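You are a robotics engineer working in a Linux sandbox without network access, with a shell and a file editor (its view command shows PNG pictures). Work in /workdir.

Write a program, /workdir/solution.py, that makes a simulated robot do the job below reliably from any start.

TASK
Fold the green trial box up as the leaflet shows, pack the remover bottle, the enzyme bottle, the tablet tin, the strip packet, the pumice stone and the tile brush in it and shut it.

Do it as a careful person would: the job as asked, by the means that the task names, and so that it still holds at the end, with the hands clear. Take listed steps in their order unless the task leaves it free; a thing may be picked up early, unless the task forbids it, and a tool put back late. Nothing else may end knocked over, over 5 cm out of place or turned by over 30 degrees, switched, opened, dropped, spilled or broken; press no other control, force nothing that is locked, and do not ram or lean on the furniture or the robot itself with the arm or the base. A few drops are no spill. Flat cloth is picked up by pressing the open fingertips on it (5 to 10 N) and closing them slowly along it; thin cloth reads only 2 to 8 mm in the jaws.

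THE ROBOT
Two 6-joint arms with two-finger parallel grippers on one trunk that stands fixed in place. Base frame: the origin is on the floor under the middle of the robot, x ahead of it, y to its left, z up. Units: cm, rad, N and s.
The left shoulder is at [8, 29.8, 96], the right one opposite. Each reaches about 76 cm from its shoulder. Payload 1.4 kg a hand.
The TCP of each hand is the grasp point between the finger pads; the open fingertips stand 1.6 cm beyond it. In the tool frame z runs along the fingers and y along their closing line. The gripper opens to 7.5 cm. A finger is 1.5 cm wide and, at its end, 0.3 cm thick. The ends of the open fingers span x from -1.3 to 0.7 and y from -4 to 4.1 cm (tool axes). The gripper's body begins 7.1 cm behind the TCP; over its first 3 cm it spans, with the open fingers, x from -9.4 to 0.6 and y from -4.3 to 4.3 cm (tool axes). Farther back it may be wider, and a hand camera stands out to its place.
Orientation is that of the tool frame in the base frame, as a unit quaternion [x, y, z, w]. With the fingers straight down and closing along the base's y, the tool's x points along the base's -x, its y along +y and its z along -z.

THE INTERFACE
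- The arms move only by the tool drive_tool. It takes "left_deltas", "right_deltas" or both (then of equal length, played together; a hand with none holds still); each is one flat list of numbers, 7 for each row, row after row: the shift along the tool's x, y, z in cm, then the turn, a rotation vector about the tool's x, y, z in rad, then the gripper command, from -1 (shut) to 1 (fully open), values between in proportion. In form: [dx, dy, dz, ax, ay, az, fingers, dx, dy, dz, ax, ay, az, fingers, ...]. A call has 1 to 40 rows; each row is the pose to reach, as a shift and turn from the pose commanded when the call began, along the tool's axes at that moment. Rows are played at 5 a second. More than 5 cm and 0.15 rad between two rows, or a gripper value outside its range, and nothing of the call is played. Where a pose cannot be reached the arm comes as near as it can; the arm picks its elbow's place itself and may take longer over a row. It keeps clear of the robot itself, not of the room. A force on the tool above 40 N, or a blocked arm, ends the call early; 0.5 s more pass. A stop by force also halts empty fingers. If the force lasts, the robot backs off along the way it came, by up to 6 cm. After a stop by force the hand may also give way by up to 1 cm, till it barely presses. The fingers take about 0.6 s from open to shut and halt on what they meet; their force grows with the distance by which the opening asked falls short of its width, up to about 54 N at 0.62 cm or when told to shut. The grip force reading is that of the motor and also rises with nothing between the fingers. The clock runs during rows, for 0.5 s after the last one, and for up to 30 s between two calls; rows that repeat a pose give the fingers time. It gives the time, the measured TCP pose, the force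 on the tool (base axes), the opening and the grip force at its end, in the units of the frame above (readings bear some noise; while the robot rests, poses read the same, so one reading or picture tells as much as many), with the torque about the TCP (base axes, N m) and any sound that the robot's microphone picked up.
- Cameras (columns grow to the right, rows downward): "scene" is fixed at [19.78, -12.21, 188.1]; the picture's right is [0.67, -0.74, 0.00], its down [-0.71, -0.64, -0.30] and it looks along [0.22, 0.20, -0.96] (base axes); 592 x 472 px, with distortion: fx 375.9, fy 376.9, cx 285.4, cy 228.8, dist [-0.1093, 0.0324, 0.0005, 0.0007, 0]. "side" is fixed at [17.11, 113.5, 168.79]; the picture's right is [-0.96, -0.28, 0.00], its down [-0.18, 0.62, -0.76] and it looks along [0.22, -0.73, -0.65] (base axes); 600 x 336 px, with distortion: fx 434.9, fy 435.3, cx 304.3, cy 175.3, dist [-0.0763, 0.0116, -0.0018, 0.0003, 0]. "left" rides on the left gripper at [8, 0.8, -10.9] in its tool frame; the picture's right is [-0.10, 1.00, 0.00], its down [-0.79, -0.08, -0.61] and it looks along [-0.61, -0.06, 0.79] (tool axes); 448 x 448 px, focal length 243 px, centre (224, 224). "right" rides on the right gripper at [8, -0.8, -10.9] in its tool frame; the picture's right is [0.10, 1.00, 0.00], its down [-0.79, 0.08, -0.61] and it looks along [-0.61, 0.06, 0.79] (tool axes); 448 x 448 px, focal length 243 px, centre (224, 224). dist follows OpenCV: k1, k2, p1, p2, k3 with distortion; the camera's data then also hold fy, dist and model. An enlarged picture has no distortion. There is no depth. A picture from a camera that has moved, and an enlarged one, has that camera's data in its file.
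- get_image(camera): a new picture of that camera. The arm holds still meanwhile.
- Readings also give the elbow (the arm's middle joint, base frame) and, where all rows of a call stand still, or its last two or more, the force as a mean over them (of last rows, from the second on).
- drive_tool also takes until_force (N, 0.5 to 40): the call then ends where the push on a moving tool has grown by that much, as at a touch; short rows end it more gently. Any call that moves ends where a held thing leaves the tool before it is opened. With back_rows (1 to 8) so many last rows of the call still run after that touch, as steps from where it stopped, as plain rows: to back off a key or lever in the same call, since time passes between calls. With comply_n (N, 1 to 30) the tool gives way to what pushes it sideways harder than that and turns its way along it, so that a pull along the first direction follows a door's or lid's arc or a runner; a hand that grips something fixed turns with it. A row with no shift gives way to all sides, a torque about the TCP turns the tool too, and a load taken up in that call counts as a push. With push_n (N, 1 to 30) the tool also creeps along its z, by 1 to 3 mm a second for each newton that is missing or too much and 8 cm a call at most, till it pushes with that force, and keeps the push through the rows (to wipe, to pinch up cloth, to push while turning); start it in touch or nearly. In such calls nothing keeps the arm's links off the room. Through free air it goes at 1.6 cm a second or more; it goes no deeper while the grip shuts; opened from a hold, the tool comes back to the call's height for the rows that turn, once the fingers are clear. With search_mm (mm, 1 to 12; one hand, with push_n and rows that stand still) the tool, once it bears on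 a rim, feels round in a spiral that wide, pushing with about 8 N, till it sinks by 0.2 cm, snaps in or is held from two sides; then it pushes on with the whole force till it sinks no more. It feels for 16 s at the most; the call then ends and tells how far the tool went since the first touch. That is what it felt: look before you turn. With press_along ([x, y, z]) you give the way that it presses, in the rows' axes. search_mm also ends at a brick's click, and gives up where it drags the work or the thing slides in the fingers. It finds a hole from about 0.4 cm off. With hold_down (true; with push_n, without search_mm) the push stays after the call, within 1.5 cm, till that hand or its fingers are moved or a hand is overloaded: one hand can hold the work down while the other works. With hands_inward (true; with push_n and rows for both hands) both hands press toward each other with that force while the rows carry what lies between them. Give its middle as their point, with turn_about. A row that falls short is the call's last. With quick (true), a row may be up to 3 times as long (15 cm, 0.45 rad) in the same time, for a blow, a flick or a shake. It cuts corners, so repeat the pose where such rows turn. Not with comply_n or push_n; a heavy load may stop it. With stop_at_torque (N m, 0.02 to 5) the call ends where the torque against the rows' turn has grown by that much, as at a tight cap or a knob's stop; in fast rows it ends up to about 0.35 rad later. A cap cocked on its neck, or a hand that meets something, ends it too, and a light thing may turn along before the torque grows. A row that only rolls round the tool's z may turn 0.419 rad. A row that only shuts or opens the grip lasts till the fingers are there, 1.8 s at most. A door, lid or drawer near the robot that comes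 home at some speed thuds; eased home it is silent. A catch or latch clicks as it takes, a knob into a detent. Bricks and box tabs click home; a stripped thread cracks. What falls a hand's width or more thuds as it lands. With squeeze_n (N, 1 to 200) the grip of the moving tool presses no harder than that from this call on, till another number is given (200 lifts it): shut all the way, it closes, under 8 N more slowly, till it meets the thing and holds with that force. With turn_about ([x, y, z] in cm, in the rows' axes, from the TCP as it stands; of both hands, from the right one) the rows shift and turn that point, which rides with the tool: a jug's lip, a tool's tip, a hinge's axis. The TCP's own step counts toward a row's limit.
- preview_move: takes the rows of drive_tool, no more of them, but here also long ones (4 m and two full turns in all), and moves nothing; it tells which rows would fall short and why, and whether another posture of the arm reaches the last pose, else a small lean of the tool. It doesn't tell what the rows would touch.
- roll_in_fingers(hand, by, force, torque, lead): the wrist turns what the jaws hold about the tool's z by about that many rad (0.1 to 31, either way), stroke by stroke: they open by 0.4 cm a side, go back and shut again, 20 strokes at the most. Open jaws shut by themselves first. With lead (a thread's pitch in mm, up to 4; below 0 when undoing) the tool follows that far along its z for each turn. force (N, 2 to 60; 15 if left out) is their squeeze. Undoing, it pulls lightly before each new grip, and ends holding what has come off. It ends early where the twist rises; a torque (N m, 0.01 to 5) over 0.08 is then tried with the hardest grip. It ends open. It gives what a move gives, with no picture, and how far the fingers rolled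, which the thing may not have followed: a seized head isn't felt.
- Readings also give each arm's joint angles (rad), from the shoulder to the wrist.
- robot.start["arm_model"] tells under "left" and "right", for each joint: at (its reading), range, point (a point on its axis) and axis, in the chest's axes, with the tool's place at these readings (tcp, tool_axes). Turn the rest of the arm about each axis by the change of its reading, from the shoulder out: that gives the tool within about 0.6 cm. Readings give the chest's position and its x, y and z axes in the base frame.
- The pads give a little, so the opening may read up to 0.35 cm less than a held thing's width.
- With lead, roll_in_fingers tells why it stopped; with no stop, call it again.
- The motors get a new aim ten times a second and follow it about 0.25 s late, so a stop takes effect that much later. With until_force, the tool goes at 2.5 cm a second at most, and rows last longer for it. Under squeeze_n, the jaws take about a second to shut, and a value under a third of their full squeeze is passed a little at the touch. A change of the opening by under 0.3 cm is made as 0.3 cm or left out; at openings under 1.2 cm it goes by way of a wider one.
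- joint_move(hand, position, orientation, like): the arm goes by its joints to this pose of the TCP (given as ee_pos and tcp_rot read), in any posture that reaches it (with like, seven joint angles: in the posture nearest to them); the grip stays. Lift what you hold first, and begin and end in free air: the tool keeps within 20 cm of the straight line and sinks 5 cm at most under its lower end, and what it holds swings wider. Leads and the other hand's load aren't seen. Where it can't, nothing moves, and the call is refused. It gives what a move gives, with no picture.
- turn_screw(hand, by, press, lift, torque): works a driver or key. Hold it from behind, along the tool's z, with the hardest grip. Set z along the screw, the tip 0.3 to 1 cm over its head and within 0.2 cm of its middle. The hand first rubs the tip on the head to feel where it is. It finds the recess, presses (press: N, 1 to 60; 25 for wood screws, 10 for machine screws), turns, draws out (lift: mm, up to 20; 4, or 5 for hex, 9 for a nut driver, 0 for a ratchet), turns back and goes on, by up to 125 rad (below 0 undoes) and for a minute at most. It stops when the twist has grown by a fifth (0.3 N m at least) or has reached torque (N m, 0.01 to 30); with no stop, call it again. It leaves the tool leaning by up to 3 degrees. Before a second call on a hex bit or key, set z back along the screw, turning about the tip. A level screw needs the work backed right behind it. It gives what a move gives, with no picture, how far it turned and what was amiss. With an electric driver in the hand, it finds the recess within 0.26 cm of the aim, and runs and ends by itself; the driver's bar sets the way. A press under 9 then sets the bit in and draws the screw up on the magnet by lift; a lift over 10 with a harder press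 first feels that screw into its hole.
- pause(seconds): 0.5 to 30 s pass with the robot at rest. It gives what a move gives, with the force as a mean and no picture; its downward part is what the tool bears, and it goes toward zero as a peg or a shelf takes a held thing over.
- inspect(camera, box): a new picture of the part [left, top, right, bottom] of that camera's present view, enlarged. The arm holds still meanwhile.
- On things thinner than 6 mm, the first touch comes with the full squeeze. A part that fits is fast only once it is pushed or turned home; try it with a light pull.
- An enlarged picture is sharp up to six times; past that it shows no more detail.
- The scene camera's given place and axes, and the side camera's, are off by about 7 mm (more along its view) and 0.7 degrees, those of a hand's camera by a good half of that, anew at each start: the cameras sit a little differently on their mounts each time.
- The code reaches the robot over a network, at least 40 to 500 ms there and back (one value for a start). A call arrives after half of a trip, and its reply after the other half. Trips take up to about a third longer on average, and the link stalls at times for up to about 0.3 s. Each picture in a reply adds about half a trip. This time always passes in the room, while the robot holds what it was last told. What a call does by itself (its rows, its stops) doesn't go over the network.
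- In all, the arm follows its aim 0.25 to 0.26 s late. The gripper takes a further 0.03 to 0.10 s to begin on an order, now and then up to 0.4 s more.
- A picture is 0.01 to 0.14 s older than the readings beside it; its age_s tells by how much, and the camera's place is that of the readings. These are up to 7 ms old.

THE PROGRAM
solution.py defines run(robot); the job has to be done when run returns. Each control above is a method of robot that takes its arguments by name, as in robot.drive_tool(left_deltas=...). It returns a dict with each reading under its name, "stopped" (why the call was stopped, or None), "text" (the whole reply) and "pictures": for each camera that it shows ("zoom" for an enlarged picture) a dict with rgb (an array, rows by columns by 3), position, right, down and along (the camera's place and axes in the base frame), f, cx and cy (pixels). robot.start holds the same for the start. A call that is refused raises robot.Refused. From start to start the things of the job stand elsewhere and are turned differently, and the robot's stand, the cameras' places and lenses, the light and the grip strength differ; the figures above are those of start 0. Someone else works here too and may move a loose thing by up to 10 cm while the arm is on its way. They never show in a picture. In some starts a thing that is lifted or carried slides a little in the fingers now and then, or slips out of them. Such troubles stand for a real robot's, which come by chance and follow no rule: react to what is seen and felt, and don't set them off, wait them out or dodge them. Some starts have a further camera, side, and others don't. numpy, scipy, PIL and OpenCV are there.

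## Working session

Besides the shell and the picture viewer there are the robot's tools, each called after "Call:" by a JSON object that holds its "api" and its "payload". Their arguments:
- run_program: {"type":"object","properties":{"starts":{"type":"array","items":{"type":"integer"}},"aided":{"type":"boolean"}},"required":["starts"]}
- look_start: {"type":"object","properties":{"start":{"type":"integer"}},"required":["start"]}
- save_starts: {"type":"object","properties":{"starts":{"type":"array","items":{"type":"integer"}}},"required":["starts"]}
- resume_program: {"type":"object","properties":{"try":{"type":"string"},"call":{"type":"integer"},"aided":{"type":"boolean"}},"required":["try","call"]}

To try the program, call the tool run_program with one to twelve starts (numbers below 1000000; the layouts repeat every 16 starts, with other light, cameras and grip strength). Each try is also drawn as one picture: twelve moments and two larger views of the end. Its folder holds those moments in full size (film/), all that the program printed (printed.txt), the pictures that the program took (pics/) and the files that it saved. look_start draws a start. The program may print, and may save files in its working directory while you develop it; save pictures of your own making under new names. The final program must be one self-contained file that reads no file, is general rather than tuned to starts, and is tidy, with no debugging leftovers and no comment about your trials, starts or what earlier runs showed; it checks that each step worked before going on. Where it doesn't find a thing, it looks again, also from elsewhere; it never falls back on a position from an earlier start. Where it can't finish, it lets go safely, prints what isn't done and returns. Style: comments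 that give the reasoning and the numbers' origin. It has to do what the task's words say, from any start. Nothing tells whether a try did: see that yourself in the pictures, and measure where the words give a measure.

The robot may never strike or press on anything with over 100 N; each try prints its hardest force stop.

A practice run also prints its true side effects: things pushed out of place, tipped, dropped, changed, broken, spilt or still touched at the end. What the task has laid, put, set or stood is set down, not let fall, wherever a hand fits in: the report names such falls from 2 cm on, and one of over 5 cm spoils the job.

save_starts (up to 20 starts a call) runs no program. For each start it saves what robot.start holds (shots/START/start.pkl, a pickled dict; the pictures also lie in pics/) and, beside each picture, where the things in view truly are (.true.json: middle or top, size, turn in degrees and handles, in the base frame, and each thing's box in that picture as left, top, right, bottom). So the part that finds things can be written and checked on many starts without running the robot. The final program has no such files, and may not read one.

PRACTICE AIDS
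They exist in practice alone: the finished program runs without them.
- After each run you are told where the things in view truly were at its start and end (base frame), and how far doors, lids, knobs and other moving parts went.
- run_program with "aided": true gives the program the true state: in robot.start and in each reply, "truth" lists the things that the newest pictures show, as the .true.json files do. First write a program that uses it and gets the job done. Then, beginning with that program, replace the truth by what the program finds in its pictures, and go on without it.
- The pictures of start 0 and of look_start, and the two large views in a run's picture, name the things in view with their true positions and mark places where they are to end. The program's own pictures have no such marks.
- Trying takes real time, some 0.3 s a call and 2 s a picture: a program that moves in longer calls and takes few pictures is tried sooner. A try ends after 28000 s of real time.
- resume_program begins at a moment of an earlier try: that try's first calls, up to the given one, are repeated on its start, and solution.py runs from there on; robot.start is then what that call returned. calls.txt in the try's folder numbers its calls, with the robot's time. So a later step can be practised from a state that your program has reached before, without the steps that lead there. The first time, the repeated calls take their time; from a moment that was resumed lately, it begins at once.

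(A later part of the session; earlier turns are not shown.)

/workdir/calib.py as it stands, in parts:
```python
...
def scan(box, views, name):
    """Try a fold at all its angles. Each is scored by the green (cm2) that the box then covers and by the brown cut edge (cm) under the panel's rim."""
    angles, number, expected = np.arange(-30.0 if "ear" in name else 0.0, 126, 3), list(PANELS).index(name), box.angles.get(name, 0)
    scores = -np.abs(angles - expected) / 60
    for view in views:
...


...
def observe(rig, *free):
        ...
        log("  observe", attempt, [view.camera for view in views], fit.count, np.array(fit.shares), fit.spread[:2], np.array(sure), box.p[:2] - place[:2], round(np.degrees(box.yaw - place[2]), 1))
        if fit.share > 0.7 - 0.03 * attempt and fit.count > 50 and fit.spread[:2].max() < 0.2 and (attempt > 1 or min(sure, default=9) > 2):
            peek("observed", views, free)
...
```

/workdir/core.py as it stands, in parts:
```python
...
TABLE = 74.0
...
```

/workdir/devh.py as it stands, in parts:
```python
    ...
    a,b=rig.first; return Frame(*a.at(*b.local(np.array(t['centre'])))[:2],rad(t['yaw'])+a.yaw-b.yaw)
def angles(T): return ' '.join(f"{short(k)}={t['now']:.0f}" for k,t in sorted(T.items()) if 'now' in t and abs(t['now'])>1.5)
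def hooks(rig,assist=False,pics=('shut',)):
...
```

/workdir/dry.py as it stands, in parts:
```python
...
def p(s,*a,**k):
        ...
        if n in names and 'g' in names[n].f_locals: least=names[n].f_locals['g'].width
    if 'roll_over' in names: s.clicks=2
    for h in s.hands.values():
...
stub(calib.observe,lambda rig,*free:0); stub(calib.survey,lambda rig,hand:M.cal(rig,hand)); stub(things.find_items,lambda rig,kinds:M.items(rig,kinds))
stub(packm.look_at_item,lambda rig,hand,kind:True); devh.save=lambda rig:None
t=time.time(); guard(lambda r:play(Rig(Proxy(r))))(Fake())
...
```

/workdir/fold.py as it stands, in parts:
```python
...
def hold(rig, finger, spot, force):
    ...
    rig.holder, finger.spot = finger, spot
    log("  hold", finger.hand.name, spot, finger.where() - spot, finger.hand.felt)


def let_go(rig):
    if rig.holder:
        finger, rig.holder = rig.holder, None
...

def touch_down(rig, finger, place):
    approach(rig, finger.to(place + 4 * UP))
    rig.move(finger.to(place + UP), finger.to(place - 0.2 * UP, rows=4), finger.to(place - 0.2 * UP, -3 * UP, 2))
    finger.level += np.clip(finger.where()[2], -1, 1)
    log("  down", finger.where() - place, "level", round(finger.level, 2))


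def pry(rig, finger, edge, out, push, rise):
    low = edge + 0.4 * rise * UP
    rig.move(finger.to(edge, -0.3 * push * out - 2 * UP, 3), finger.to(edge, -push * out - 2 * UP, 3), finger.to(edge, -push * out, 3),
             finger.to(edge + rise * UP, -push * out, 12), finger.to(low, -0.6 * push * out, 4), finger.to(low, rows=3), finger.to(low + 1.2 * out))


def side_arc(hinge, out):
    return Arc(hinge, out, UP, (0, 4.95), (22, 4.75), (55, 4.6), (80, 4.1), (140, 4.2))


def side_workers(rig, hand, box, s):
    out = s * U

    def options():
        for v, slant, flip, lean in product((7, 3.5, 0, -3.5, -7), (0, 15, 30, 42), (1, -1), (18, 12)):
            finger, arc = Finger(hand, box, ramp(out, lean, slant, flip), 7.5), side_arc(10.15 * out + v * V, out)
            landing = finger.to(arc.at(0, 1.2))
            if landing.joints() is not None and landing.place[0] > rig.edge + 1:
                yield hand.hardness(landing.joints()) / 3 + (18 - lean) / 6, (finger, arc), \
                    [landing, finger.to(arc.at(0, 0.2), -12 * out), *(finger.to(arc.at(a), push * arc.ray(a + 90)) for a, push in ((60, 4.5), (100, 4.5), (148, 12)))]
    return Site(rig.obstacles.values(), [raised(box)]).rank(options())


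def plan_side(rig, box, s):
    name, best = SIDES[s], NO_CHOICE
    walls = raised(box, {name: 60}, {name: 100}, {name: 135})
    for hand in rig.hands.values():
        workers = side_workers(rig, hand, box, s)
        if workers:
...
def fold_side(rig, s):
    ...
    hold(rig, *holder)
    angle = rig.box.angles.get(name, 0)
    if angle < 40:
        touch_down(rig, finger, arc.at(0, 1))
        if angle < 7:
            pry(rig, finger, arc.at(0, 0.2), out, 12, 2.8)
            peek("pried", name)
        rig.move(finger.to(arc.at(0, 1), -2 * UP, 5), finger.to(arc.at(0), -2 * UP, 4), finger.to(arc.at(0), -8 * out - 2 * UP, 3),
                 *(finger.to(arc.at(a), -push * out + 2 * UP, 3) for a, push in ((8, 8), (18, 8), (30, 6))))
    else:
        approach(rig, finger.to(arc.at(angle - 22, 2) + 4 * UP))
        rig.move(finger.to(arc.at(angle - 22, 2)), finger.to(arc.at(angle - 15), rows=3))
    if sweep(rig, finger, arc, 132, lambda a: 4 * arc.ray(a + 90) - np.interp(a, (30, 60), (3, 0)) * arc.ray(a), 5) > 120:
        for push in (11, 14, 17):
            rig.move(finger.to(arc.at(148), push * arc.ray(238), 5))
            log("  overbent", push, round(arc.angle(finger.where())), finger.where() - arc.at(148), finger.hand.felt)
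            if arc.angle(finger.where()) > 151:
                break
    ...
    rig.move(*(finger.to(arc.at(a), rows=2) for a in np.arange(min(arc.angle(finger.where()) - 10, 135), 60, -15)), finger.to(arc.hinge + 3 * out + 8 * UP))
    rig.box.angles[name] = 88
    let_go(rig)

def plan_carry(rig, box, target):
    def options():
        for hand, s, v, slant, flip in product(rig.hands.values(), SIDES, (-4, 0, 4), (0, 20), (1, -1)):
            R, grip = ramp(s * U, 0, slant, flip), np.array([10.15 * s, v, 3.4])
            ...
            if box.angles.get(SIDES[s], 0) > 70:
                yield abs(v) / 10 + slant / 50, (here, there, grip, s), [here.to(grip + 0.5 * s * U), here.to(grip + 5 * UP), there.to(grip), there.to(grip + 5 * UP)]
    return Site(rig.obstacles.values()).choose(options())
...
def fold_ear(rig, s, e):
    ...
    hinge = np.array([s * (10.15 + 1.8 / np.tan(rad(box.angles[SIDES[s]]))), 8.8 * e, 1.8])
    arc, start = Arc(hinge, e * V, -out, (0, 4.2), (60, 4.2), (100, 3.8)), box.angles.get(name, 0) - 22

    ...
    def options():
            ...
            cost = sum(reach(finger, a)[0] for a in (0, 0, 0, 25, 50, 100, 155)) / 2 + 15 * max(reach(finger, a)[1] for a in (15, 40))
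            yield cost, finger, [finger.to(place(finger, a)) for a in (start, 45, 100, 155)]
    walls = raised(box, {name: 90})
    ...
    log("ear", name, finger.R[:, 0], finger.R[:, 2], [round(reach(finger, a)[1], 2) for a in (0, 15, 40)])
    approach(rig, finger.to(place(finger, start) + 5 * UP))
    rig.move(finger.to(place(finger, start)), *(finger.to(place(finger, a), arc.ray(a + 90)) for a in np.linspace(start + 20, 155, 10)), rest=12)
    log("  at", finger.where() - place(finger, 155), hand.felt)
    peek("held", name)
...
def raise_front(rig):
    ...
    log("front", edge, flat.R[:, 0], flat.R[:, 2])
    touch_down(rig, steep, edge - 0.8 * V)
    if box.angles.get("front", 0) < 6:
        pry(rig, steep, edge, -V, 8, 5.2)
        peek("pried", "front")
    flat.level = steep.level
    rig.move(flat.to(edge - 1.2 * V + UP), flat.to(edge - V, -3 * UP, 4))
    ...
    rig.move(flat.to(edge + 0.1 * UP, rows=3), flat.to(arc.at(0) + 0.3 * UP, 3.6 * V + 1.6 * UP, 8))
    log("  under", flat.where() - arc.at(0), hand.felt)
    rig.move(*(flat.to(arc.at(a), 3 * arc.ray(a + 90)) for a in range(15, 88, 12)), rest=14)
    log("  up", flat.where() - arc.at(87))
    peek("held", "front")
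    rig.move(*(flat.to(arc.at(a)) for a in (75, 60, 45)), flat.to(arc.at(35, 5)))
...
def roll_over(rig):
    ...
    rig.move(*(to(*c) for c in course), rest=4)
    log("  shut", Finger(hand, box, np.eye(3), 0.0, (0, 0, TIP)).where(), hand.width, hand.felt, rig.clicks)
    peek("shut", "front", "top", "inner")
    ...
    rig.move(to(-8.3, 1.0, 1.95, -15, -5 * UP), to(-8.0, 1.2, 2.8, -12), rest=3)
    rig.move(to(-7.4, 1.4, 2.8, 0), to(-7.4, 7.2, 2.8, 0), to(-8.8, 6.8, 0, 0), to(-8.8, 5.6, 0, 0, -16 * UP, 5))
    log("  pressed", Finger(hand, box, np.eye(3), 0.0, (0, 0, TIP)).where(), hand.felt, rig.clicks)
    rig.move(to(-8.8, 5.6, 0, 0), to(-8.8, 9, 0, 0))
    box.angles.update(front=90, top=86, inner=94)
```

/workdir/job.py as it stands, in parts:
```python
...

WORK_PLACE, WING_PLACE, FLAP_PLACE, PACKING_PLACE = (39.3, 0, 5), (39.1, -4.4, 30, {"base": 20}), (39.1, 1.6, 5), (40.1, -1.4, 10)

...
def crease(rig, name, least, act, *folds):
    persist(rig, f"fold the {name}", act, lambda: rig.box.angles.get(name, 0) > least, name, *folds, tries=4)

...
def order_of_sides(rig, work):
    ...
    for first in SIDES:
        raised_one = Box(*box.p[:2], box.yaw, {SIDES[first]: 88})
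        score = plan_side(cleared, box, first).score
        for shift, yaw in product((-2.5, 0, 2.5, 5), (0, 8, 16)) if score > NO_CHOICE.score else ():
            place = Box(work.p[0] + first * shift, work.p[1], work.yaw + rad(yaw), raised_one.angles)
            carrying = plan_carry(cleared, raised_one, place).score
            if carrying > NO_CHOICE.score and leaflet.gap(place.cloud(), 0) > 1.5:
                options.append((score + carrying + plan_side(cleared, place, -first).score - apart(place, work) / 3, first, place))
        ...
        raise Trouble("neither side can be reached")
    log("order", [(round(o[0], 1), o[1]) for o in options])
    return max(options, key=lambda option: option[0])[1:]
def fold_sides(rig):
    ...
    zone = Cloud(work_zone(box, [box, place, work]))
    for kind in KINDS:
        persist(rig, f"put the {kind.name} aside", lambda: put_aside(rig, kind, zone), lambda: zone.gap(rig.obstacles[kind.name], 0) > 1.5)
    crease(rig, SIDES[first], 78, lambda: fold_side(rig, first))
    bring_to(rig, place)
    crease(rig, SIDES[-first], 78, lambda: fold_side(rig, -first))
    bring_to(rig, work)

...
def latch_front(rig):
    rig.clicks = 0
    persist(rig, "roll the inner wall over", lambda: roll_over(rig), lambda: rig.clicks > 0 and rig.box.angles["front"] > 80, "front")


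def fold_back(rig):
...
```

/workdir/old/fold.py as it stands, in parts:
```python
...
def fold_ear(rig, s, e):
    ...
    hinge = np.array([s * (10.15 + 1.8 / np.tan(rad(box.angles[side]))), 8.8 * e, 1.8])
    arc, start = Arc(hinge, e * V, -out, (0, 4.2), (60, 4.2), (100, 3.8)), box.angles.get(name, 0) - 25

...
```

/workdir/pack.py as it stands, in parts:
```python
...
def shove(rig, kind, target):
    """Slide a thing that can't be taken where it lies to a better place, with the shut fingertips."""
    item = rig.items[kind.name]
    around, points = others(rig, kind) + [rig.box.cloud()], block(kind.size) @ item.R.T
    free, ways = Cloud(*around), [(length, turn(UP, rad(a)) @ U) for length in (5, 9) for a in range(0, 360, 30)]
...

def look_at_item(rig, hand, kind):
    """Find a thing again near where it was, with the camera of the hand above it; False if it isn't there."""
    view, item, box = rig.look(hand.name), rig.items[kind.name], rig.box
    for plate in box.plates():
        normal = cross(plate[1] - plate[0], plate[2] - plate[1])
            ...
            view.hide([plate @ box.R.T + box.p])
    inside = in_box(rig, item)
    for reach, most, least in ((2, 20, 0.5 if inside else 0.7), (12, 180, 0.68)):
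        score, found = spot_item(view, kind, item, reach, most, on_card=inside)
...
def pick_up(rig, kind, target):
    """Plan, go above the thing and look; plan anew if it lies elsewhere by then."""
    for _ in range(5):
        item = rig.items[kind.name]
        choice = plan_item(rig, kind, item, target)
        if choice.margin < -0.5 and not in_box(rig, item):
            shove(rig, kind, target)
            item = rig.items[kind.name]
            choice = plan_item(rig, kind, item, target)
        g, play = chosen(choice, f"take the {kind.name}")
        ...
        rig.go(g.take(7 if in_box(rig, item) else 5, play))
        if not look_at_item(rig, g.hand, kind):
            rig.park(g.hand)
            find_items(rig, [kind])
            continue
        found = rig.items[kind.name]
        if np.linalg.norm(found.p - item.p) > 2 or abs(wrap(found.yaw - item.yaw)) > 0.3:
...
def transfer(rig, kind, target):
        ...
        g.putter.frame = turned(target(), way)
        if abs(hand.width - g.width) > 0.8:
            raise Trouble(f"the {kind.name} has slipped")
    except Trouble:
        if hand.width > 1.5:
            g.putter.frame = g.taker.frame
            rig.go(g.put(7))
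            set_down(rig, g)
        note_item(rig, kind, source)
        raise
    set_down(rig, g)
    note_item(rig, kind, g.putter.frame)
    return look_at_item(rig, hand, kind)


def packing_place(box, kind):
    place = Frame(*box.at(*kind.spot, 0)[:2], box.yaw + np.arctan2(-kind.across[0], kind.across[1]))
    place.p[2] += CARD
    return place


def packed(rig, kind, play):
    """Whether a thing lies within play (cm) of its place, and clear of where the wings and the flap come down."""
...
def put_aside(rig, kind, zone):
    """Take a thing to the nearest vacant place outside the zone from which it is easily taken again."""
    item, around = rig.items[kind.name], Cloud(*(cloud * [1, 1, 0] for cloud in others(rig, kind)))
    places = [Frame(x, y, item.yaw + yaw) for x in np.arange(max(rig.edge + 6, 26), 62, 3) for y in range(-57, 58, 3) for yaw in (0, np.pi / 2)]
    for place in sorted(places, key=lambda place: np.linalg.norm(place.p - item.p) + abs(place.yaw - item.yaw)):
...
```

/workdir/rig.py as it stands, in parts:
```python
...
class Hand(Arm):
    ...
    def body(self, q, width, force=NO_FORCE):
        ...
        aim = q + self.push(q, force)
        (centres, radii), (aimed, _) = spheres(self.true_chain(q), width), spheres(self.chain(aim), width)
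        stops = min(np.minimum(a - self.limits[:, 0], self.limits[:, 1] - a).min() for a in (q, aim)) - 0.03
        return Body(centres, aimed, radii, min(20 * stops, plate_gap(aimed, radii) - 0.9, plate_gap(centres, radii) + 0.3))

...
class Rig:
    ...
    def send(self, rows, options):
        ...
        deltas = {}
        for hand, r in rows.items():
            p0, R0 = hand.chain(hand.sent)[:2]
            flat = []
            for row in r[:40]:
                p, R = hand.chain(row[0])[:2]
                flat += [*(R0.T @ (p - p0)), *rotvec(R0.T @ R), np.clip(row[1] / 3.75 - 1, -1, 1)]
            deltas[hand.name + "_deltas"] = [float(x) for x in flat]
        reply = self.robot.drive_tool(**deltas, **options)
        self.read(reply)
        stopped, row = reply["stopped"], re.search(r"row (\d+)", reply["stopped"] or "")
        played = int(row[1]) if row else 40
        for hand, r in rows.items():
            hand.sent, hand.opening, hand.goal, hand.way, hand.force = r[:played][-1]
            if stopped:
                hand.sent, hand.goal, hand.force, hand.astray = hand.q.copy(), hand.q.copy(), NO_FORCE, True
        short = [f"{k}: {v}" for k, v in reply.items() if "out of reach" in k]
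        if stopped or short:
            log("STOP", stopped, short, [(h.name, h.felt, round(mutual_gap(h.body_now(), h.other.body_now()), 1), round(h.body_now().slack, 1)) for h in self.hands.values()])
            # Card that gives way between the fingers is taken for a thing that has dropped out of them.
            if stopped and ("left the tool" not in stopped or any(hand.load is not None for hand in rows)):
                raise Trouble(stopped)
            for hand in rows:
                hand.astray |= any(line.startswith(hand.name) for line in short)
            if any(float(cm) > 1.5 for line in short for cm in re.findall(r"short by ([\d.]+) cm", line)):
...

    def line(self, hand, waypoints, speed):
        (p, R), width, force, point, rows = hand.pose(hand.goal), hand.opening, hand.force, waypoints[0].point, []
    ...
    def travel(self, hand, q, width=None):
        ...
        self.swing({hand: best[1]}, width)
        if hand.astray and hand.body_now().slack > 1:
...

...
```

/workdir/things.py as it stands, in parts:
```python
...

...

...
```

View /workdir/v/a.png

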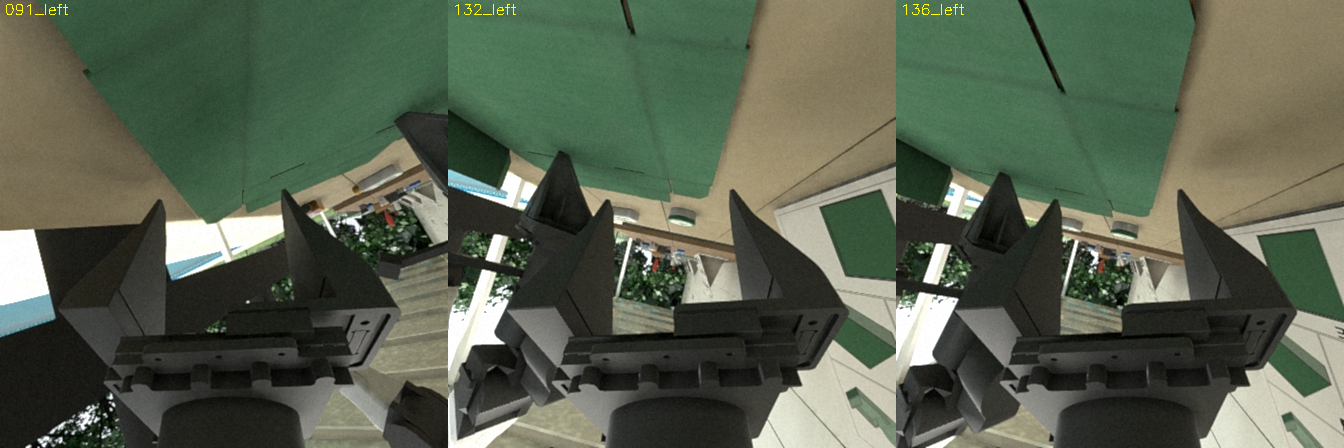

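```bash
cd /workdir && cp -r core.py vis.py rig.py calib.py things.py fold.py lid.py pack.py job.py old/ && python3 - <<'E'
def sub(f,*pairs):
    s=open(f).read()
    for a,b in pairs:
        assert s.count(a)==1,(f,a,s.count(a))
        s=s.replace(a,b)
    open(f,'w').write(s)
def between(f,a,b,new):
    s=open(f).read(); i=s.index(a); j=s.index(b,i) if b else len(s)
    open(f,'w').write(s[:i]+new+s[j:])
open('/workdir/ed.py','w').write('''def sub(f,*pairs):
    s=open(f).read()
    for a,b in pairs:
        assert s.count(a)==1,(f,a,s.count(a))
        s=s.replace(a,b)
    open(f,'w').write(s)
def between(f,a,b,new):
    s=open(f).read(); i=s.index(a); j=s.index(b,i) if b else len(s)
    open(f,'w').write(s[:i]+new+s[j:])
''')
between('rig.py','        for hand, r in rows.items():\n            hand.sent, hand.opening','    def line(','''        for hand, r in rows.items():
            hand.sent, hand.opening, hand.goal, hand.way, hand.force = r[:played][-1]
        left = {hand: r[played:] for hand, r in rows.items()}
        short = [f"{k}: {v}" for k, v in reply.items() if "out of reach" in k]
        if stopped or short:
            log("STOP", stopped, short, [(h.name, h.felt, round(mutual_gap(h.body_now(), h.other.body_now()), 1), round(h.body_now().slack, 1)) for h in self.hands.values()])
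        if stopped:
            # A stop sets the commanded poses of both hands to the measured ones.
            count = max(map(len, left.values())) + 1
            for hand in self.hands.values():
                rest = [(hand.sent, hand.opening, hand.goal, hand.way, hand.force)] + left.get(hand, [])
                left[hand] = rest + rest[-1:] * (count - len(rest))
                hand.sent, hand.goal, hand.force, hand.astray = hand.q.copy(), hand.q.copy(), NO_FORCE, True
            # Card that gives way between the fingers is taken for a thing that has dropped out of them.
            if "left the tool" not in stopped or any(hand.load is not None for hand in rows):
                raise Trouble(stopped)
        for hand in rows:
            hand.astray |= any(line.startswith(hand.name) for line in short)
        if any(float(cm) > 1.5 for line in short for cm in re.findall(r"short by ([\\d.]+) cm", line)):
            raise Trouble("a pose was out of reach")
        return left

''')
sub('rig.py',('''        if hand.astray and hand.body_now().slack > 1:''','''        if (hand.astray or np.abs(hand.q - q).max() > 0.06) and hand.body_now().slack > 1:'''),
('''        (centres, radii), (aimed, _) = spheres(self.true_chain(q), width), spheres(self.chain(aim), width)
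''','''        chain = self.chain(aim)
        (centres, radii), (aimed, _) = spheres(self.true_chain(q), width), spheres(chain, width)
        stretch = np.abs(self.links[1:3]).sum() - np.linalg.norm((chain[2][3] - chain[2][1]) @ turn(chain[3][1], np.pi / 2) - chain[3][1] * ((chain[2][3] - chain[2][1]) @ chain[3][1]))
'''),
("min(20 * stops, plate_gap","min(20 * stops, 2 * stretch - 0.5, plate_gap"))
sub('rig.py',("np.linalg.norm((chain[2][3] - chain[2][1]) @ turn(chain[3][1], np.pi / 2) - chain[3][1] * ((chain[2][3] - chain[2][1]) @ chain[3][1]))","np.linalg.norm(cross(chain[2][3] - chain[2][1], chain[3][1]))"))

sub('calib.py',('''    angles, number, expected = np.arange(-30.0 if "ear" in name else 0.0, 126, 3), list(PANELS).index(name), box.angles.get(name, 0)
''','''    number, expected = list(PANELS).index(name), box.angles.get(name, 0)
    angles = np.arange(-51.0 if "ear" in name else 0.0, 10 if "ear" in name and expected < 0 else 106, 3)
'''),
("min(sure, default=9) > 2)","min(sure[:1], default=9) > 2)"))

between('fold.py','def touch_down','def side_arc','''def touch_down(rig, finger, place):
    """Set a fingertip on the table, which tells its true level. The joints' friction makes it land up to 1 cm off: then it hops once."""
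    for _ in range(2):
        rig.move(finger.to(place + UP), finger.to(place - 0.2 * UP, rows=4), finger.to(place - 0.2 * UP, -3 * UP, 2))
        miss = finger.where() - place
        log("  down", miss, "level", round(finger.level, 2))
        finger.level += np.clip(miss[2], -1, 1)
        if np.linalg.norm(miss[:2]) < 0.4:
            break
        finger.trim = finger.trim - miss * (U + V)
        rig.move(finger.to(place + 2 * UP))
    finger.trim = np.zeros(3)


def pry(rig, finger, arc, radius, angle, push, lift):
    """Lift a flat panel by the friction of a pad against its cut edge, and let it down again; returns the angle reached."""
    edge, out = arc.hinge + radius * arc.out, arc.out
    top, low = (arc.hinge + radius * arc.ray(a) for a in (angle, 0.4 * angle))
    for _ in range(3):
        touch_down(rig, finger, edge + 0.9 * out)
        rig.move(finger.to(edge, -0.3 * push * out - 2 * UP, 3), finger.to(edge, -push * out - 2 * UP, 3), finger.to(edge, -push * out, 3),
                 finger.to(low, -push * out + lift * UP, 8), finger.to(top, -0.55 * push * out + 0.35 * lift * UP, 8))
        got = finger.where()
        reached, shortened = arc.angle(got), radius - np.linalg.norm((got - arc.hinge) * (np.abs(out) + UP))
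        log("  pried", round(reached), round(shortened, 2), finger.hand.felt)
        peek("pried")
        if shortened < 0.14 * radius and reached > 0.7 * angle:
            rig.move(finger.to(low, -0.3 * push * out, 5), finger.to(low, rows=2), finger.to(low + 1.2 * out))
            return reached
        rig.move(finger.to(got + UP, rows=3), finger.to(edge + out + (got[2] + 1) * UP))
        push, lift = 1.1 * push, 1.1 * lift
    raise Trouble("the card's edge slips off the finger")


''')
between('fold.py','    angle = rig.box.angles.get(name, 0)\n    if angle < 40','    if sweep(','''    angle = rig.box.angles.get(name, 0)
    if angle < 45:
        approach(rig, finger.to(arc.at(0, 1) + 5 * UP))
        angle = min(0.55 * (pry(rig, finger, arc, 5.15, 38, 12, 4.5) - 9), 20)
        peek("rest")
        under = max(angle - 11, 1.5)
        rig.move(finger.to(arc.at(under, 1.2), rows=4), finger.to(arc.at(under), rows=4), finger.to(arc.at(under), -6 * out, 3),
                 *(finger.to(arc.at(under + a), -push * out + 2 * UP, 3) for a, push in ((8, 7), (18, 7), (30, 5))))
    else:
        approach(rig, finger.to(arc.at(angle - 22, 2) + 4 * UP))
        rig.move(finger.to(arc.at(angle - 22, 2)), finger.to(arc.at(angle - 5), 3 * arc.ray(angle + 90), 4))
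    log("  engaged", round(arc.angle(finger.where())), finger.where() - arc.hinge, finger.hand.felt)
    if arc.angle(finger.where()) > angle + 50:
        raise Trouble(f"the finger missed the {name} side")
''')
sub('fold.py',("for push in (11, 14, 17):","for push in (12, 15, 18):"),("if arc.angle(finger.where()) > 151:","if arc.angle(finger.where()) > 145:"),
('''    rig.box.angles[name] = 88
    let_go''','''    rig.box.angles.update({name: 90, ear_name(s, 1): -25, ear_name(s, -1): -25})
    let_go'''),
('''    log("  hold", finger.hand.name, spot, finger.where() - spot, finger.hand.felt)
''','''    log("  hold", finger.hand.name, spot, finger.where() - spot, finger.hand.felt)
    if finger.hand.felt[2] < 0.4 * -force[2]:
        finger.hand.astray = True
        raise Trouble(f"the {finger.hand.name} hand doesn't bear on the box")
'''),
("SIDES, (-4, 0, 4), (0, 20), (1, -1)):","SIDES, (-3, 0, 3, 6), (0, 20), (1, -1)):"),("yield abs(v) / 10 + slant / 50, (here","yield abs(v - 5) / 6 + slant / 50, (here"),
("box.angles.get(name, 0) - 22","box.angles.get(name, 0) - 25"),
('''    rig.move(finger.to(place(finger, start)), *(finger.to(place(finger, a), arc.ray(a + 90)) for a in np.linspace(start + 20, 155, 10)), rest=12)
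''','''    rig.move(finger.to(place(finger, start), rows=7), rest=1)
    if finger.where()[2] > 3:
        raise Trouble(f"the finger has landed on the {name}")
    box.angles[name] = 40
    rig.move(*(finger.to(place(finger, a), arc.ray(a + 90)) for a in np.linspace(start + 20, 155, 11)), rest=12)
'''),
('''    touch_down(rig, steep, edge - 0.8 * V)
    if box.angles.get("front", 0) < 6:
        pry(rig, steep, edge, -V, 8, 5.2)
        peek("pried", "front")
''','''    approach(rig, steep.to(edge - V + 4 * UP))
    if box.angles.get("front", 0) < 12:
        pry(rig, steep, arc, 11.14, 31, 8, 2)
        peek("rest")
'''),
('''    log("  under", flat.where() - arc.at(0), hand.felt)
''','''    log("  under", flat.where() - arc.at(0), hand.felt)
    if flat.where()[1] < edge[1] + 1.5:
        raise Trouble("the finger didn't get under the front")
'''),
('''to(-8.8, 6.8, 0, 0), to(-8.8, 5.6, 0, 0, -16 * UP, 5))
''','''to(-8.55, 7.2, 0, 0), to(-8.55, 6.0, 0, 0))
    v = -17.1 - tips.where()[1]
    rig.move(to(v, 5.6, 0, 0, -16 * UP, 5), rest=4)
'''),
("rig.move(to(-8.8, 5.6, 0, 0), to(-8.8, 9, 0, 0))","rig.move(to(v, 5.6, 0, 0), to(v, 9, 0, 0))"),
("    rig.clicks = 0\n    rig.move(*(to(*c)","    rig.clicks, tips = 0, Finger(hand, box, np.eye(3), 0.0, (0, 0, TIP))\n    rig.move(*(to(*c)"))
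s=open('fold.py').read()
s=s.replace(", Finger(hand, box, np.eye(3), 0.0, (0, 0, TIP)).where(),",", tips.where(),")
open('fold.py','w').write(s)

sub('job.py',("crease(rig, SIDES[first], 78, lambda: fold_side(rig, first))\n    bring_to(rig, place)\n    crease(rig, SIDES[-first], 78, lambda: fold_side(rig, -first))\n    bring_to(rig, work)",
'''for s, after in ((first, place), (-first, work)):
        crease(rig, SIDES[s], 80, lambda: fold_side(rig, s), ear_name(s, 1), ear_name(s, -1))
        bring_to(rig, after)'''),
('''rig.box.angles["front"] > 80, "front")
''','''rig.box.angles["front"] > 80, "front")
    rig.box.angles.update({name: 90 for name in ("front", *SIDES.values())})
'''),
("name, *folds, tries=4)","name, *folds, tries=5)"))
sub('pack.py',("np.arange(max(rig.edge + 6, 26), 62, 3)","np.arange(max(min(item.p[0], rig.box.p[0] - 8), 26), 62, 3)"))
E
grep -n "stretch" rig.py | head -3; python3 -c "
from job import *
import pickle
S=pickle.load(open('shots/0/start.pkl','rb')); h=Hand('left',S); print(np.abs(h.links), h.limits)"
```

```text
82:        stretch = np.abs(self.links[1:3]).sum() - np.linalg.norm(cross(chain[2][3] - chain[2][1], chain[3][1]))
84:        return Body(centres, aimed, radii, min(20 * stops, 2 * stretch - 0.5, plate_gap(aimed, radii) - 0.9, plate_gap(centres, radii) + 0.3))
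[ 4.55239442 26.40005492 25.227594    7.40101137] [[-2.58309  3.01942]
 [-1.53589  2.05949]
 [ 0.03491  3.05433]
 [-1.53589  1.53589]
 [ 0.03491  3.10669]
 [-2.05949  2.05949]]
```

```bash
cd /workdir && python3 - <<'E'
from ed import *
between('things.py','def look_round','def note_item','''def box_surface(box, name):
    """A frame on the inner face of one of the box's panels."""
    turned, shift = panel_poses(box.angles)[name]
    surface = Frame(yaw=box.yaw)
    surface.p, surface.R = box.at(*(turned @ (PANEL_CLOUDS[name].mean(0) + CARD / 2 * UP) + shift)), box.R @ turned
    return surface


def look_round(rig):
    """Views with where to search in them (frame, reach, on the card?): the table's halves, the box, then the table from the hands."""
    box = rig.box

    def bare(view):
        view.hide([rig.obstacles["leaflet"], *(plate @ box.R.T + box.p for plate in box.plates())])
        return view
    for camera, side in product(rig.fixed, (1, -1)):
        yield bare(rig.zoom(camera, np.array(list(product((14, 80), (-5 * side, 65 * side), [TABLE]))), 0)), Frame(47, 30 * side), 35, False
    for surface in (box_surface(box, "base"), box_surface(box, "lid")):
        for view in filter(None, [vantage(rig, free_hands(rig), surface.p, -surface.R[:, 2], 28)]):
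            yield view, surface, 9, True
    for x, y in product((30, 58), (45, 20, -20, -45)):
        for view in filter(None, [vantage(rig, free_hands(rig), np.array([x, y, TABLE]), -UP, 36)]):
            yield bare(view), Frame(x, y), 18, False


def find_items(rig, kinds):
    """Find these things anywhere on the table or the box."""
    missing = list(kinds)
    for kind in kinds:
        rig.items.pop(kind.name, None)
        rig.obstacles.pop(kind.name, None)

    def vacant(points):
        taken = Cloud(*(cloud * [1, 1, 0] for cloud in rig.obstacles.values()))
        return (points[..., 0] > 13) & (taken.tree.query(points * [1, 1, 0], distance_upper_bound=2)[0] > 1)

    for view, near, reach, on_card in look_round(rig):
        for kind in missing[:]:
            score, item = spot_item(view, kind, near, reach, allowed=vacant, on_card=on_card)
            log("  seen", view.camera, kind.name, round(score, 2), item.p[:2], round(np.degrees(item.yaw)))
            if score > 0.66:
                note_item(rig, kind, item)
                missing.remove(kind)
        if not missing:
            return
    raise Trouble(f"the {missing[0].name} isn't to be found")


''')
sub('pack.py',('''def look_at_item(rig, hand, kind):
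    """Find a thing again near where it was, with the camera of the hand above it; False if it isn't there."""
    view, item, box = rig.look(hand.name), rig.items[kind.name], rig.box
''','''def look_at_item(rig, view, kind):
    """Find a thing again near where it was, in a hand's view from above; if it isn't there, its place is forgotten."""
    item, box = rig.items.pop(kind.name), rig.box
    del rig.obstacles[kind.name]
'''),
("    inside = in_box(rig, item)\n","    inside = item.p[2] > TABLE + 0.1 or in_box(rig, item)\n"),
('''    for _ in range(5):
        item = rig.items[kind.name]
''','''    for _ in range(5):
        if kind.name not in rig.items:
            for hand in rig.hands.values():
                rig.park(hand)
            find_items(rig, [kind])
        item = rig.items[kind.name]
'''),
('''        if not look_at_item(rig, g.hand, kind):
            rig.park(g.hand)
            find_items(rig, [kind])
            continue
''','''        if not look_at_item(rig, rig.look(g.hand.name), kind):
            continue
'''))
between('pack.py','''        if abs(hand.width - g.width) > 0.8:''','def packing_place','''        if abs(hand.width - g.width) > 0.8:
            raise Trouble(f"the {kind.name} has slipped")
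        set_down(rig, g)
    except Trouble:
        p, R = hand.now()
        along = R @ g.square.T @ U
        note_item(rig, kind, Frame(*p[:2], np.arctan2(along[1], along[0])))
        if hand.load is not None and abs(hand.width - g.width) < 0.8 and "left the tool" not in str(rig.reply["stopped"]):
            del rig.obstacles[kind.name]
            g.putter.frame = g.taker.frame
            try:
                rig.go(g.put(7))
                set_down(rig, g)
            finally:
                note_item(rig, kind, source)
        raise
    note_item(rig, kind, g.putter.frame)
    look_at_item(rig, rig.look(hand.name), kind)


''')
sub('pack.py',('''    item = rig.items[kind.name]
    u, v, _ = rig.box''','''    item = rig.items.get(kind.name)
    if item is None:
        return False
    u, v, _ = rig.box'''),
('''    item, around = rig.items[kind.name], Cloud(''','''    if kind.name not in rig.items:
        return find_items(rig, [kind])
    item, around = rig.items[kind.name], Cloud('''))
sub('job.py',("lambda: zone.gap(rig.obstacles[kind.name], 0) > 1.5)","lambda: kind.name in rig.items and zone.gap(rig.obstacles[kind.name], 0) > 1.5)"),
('''    for kind in KINDS:
        persist(rig, f"pack the {kind.name}", lambda: transfer(rig, kind, lambda: packing_place(rig.box, kind)), lambda: packed(rig, kind, 1.3), tries=4)
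''','''    for _ in range(3):
        for kind in KINDS:
            persist(rig, f"pack the {kind.name}", lambda: transfer(rig, kind, lambda: packing_place(rig.box, kind)), lambda: packed(rig, kind, 1.5), tries=4)
        view = vantage(rig, free_hands(rig), rig.box.p, -UP, 28)
        for kind in KINDS:
            look_at_item(rig, view, kind)
        if all(packed(rig, kind, 1.5) for kind in KINDS):
            return
    raise Trouble("the things don't stay in their places")
'''))
sub('dry.py',("lambda rig,hand,kind:True","lambda rig,view,kind:True"))
sub('devh.py',("' '.join(f\"{short(k)}={t['now']:.0f}\" for k,t in sorted(T.items()) if 'now' in t and abs(t['now'])>1.5)","' '.join(f\"{short(k)}={t['now']:.0f}\" for k,t in sorted(T.items()) if 'now' in t and (abs(t['now'])>1.5 or k in('far','near','front')))"))
E
sed -i "s/if 'roll_over' in names: s.clicks=2/if 'roll_over' in names: s.clicks=2\n    for h in s.hands.values(): h.felt=-h.force[:3]/" dry.py
(for i in 0 2 4 6 8 10 12 14; do python3 dry.py $i; done > /tmp/d1.txt 2>&1 &
for i in 1 3 5 7 9 11 13 15; do python3 dry.py $i; done > /tmp/d2.txt 2>&1; wait); cat /tmp/d1.txt /tmp/d2.txt | grep -v "aside\|first" | cut -c1-220
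```

```text
0 . . side:-5.7/1.9 . . . . . . . . . 29s
    TROUBLE the right arm can't reach [53.1 -8.3 80.8]
    TROUBLE the right arm can't reach [53.1 -8.3 80.8]
    TROUBLE the right arm can't reach [53.1 -8.3 80.8]
    TROUBLE the right arm can't reach [53.1 -8.3 80.8]
    TROUBLE the right arm can't reach [53.1 -8.3 80.8]
    FAILED 2 couldn't fold the far front ear ['fold_ears:73', 'crease:26', 'persist:22']
2 . . . side:-4.1/2.1 . side:-8.1/1.8 . . . . . side:-3.2/0.6 . . over:-2.5/0.6 . . . . . . . . . . . . . 47s
4 . . . side:-4.2/1.9 . side:-8.5/1.8 . . . . . side:-3.2/0.9 side:-2.4/0.9 . over:-2.5/0.6 . . . . . . . . . . . . . 38s
6 . . side:-4.6/1.4 . side:-17.3/-0.2 ear:-4.7/0.5 ear:-5.0/1.6 ear:-13.4/-0.8 . side:-4.7/0.2 side:-2.8/0.9 . over:-2.4/0.9 . . . . . bottl:-2.2/0.9 . . . . . . . 29s
    DRY tight right -0.8 7.2 ['move', 'touch_down', 'pry']
8 . . side:-4.8/1.6 . . . . . . side:-3.2/0.9 side:-2.4/0.9 . over:-2.4/0.6 . . . . . . . . . . . . . 38s
10 . . side:-7.3/0.2 . side:-15.3/-0.0 ear:-4.7/0.5 ear:-4.7/0.9 ear:-12.4/-0.8 . side:-4.9/0.5 side:-2.8/0.9 . over:-2.4/0.9 . . . . . bottl:-9.4/-0.2 . . . . . . . 24s
    DRY tight right -0.5 7.1 ['move', 'touch_down', 'pry']
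    DRY tight left 9.5 -0.1 ['move', 'let_go', 'with_holder']
    DRY tight right -0.2 52.7 ['move', 'pick_up', 'transfer']
12 . side:-4.7/1.5 . . . . . . side:-3.2/0.6 . . over:-2.4/0.6 . . . . . . . . . . . . . 39s
14 . . . . side:-7.1/1.8 . . . . . side:-3.2/0.6 . . over:-2.4/0.6 . . . . . . . . . . . . . 47s
1 . . . side:-5.0/1.6 . . . . . . side:-3.3/0.7 . . over:-2.5/0.6 . . . . . . . . . . . . . 58s
3 . . . side:-7.6/1.8 . . . . . side:-3.3/0.9 . . over:-2.4/0.6 . . . . . bottl:-2.2/0.5 . . . . . . . 44s
5 . . side:-4.8/1.6 . . . . . . side:-3.2/0.9 side:-2.5/0.8 . over:-2.4/0.6 . . . . . . . . packe:-3.5/0.5 . . . . 34s
7 . . . side:-4.2/1.6 . side:-7.1/1.8 . . . . . side:-3.2/0.9 . . over:-2.4/0.6 . . . . . . . . . . . . . 37s
9 . . . side:-5.1/1.8 . . . . . . side:-3.2/0.6 . . over:-2.4/0.6 . . . . . . . . . stone:-4.3/0.5 . . . . 46s
11 . . side:-4.7/1.6 . . . . . . side:-3.2/0.6 . . over:-2.5/0.6 . . . . . . . . . . . . . 33s
13 . side:-5.4/1.5 . . . . . . side:-3.2/0.9 . . over:-2.4/0.6 . . . . . . . . . . . . . 37s
15 . . side:-4.8/1.4 . . . . . . side:-3.3/0.9 . . over:-2.5/0.6 . . . . . . . . . . . . . . 30s
```

```bash
cd /workdir && python3 - <<'E'
from ed import *
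sub('fold.py',("yield cost, finger, [finger.to(place(finger, a)) for a in (start, 45, 100, 155)]","yield cost, finger, [finger.to(place(finger, start) + 4.5 * UP), *(finger.to(place(finger, a)) for a in (start, 45, 100, 155))]"),
("approach(rig, finger.to(place(finger, start) + 5 * UP))","approach(rig, finger.to(place(finger, start) + 4.5 * UP))"),
("approach(rig, finger.to(arc.at(0, 1) + 5 * UP))","approach(rig, finger.to(arc.at(0, 1) + 4 * UP))"))
sub('rig.py',("foot - 14.5","foot - 16"))
sub('job.py',("(39.3, 0, 5)","(39.3, 0, 3)"),
("{SIDES[first]: 88})","{SIDES[first]: 90, ear_name(first, 1): -30, ear_name(first, -1): -30})"),
("for shift, yaw in product((-2.5, 0, 2.5, 5), (0, 8, 16)) if","for dx, dy, yaw in product((0, 1.5, 3, 5), (0, -6), (0, 5, 10, 18)) if"),
("Box(work.p[0] + first * shift, work.p[1], work.yaw","Box(work.p[0] + first * dx, work.p[1] + dy, work.yaw"),
("leaflet.gap(place.cloud(), 0) > 1.5","leaflet.gap(place.cloud(), 0) > 1"),
("log(\"order\", [(round(o[0], 1), o[1]) for o in options])","log(\"order\", len(options))"))
E
(for i in 0 4; do python3 dry.py $i; done > /tmp/d1.txt 2>&1 &
for i in 6 10; do python3 dry.py $i; done > /tmp/d2.txt 2>&1; wait); cat /tmp/d1.txt /tmp/d2.txt | grep -v "aside" | cut -c1-220; grep -h ^room /tmp/dry/10/log.txt | cut -c1-200
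```

```text
0 . . side:-5.7/1.9 . . . . . . side:-3.3/0.7 . . over:-2.6/0.6 . . . . . . . tin:-6.0/0.6 . . brush:-15.8/-0.8 . . 65s
    first -1 second at [37.18 -0.32] 8 work [37.18 -0.32]
4 . . . side:-4.2/1.9 . side:-9.0/1.2 . . . . . side:-2.6/0.8 . . . . . . . . . . . . . . . 50s
    first 1 second at [39.96 -1.02] 3 work [38.46 -1.02]
6 . . side:-4.6/1.4 . side:-25.6/-1.0 . ear:-12.6/-0.5 ear:-7.0/-0.1 . side:-3.2/0.2 . . over:-2.9/0.6 . . . . . bottl:-2.2/0.9 . . . . . . . 25s
    first 1 second at [37.    1.86] 8 work [37.    1.86]
    DRY tight right -1.7 7.2 ['move', 'touch_down', 'pry']
    DRY tight right -0.9 7.4 ['move', 'pry', 'fold_side']
    DRY tight left -0.5 10.9 ['move', 'fold_ear', '<lambda>']
10 bottl:-9.6/-0.2 . . side:-7.3/0.2 . side:-19.1/-0.2 . . ear:-6.5/0.8 ear:-4.6/0.2 ear:-4.2/1.2 side:-3.4/0.7 . . over:-2.4/0.9 . . . . . . . . . . . . . 26s
    first 1 second at [38.5  -5.65] 3 work [37.    0.35]
    DRY tight right -0.2 52.7 ['move', 'pick_up', 'transfer']
    DRY tight right -0.1 3.4 ['move', 'touch_down', 'pry']
    DRY tight right -0.0 3.5 ['move', 'pry', 'fold_side']
room [(np.float32(1.4), array([53.,  4.]), np.float64(16.5)), (np.float32(0.94), array([ 78. , -11.5]), np.float64(21.5))]
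```

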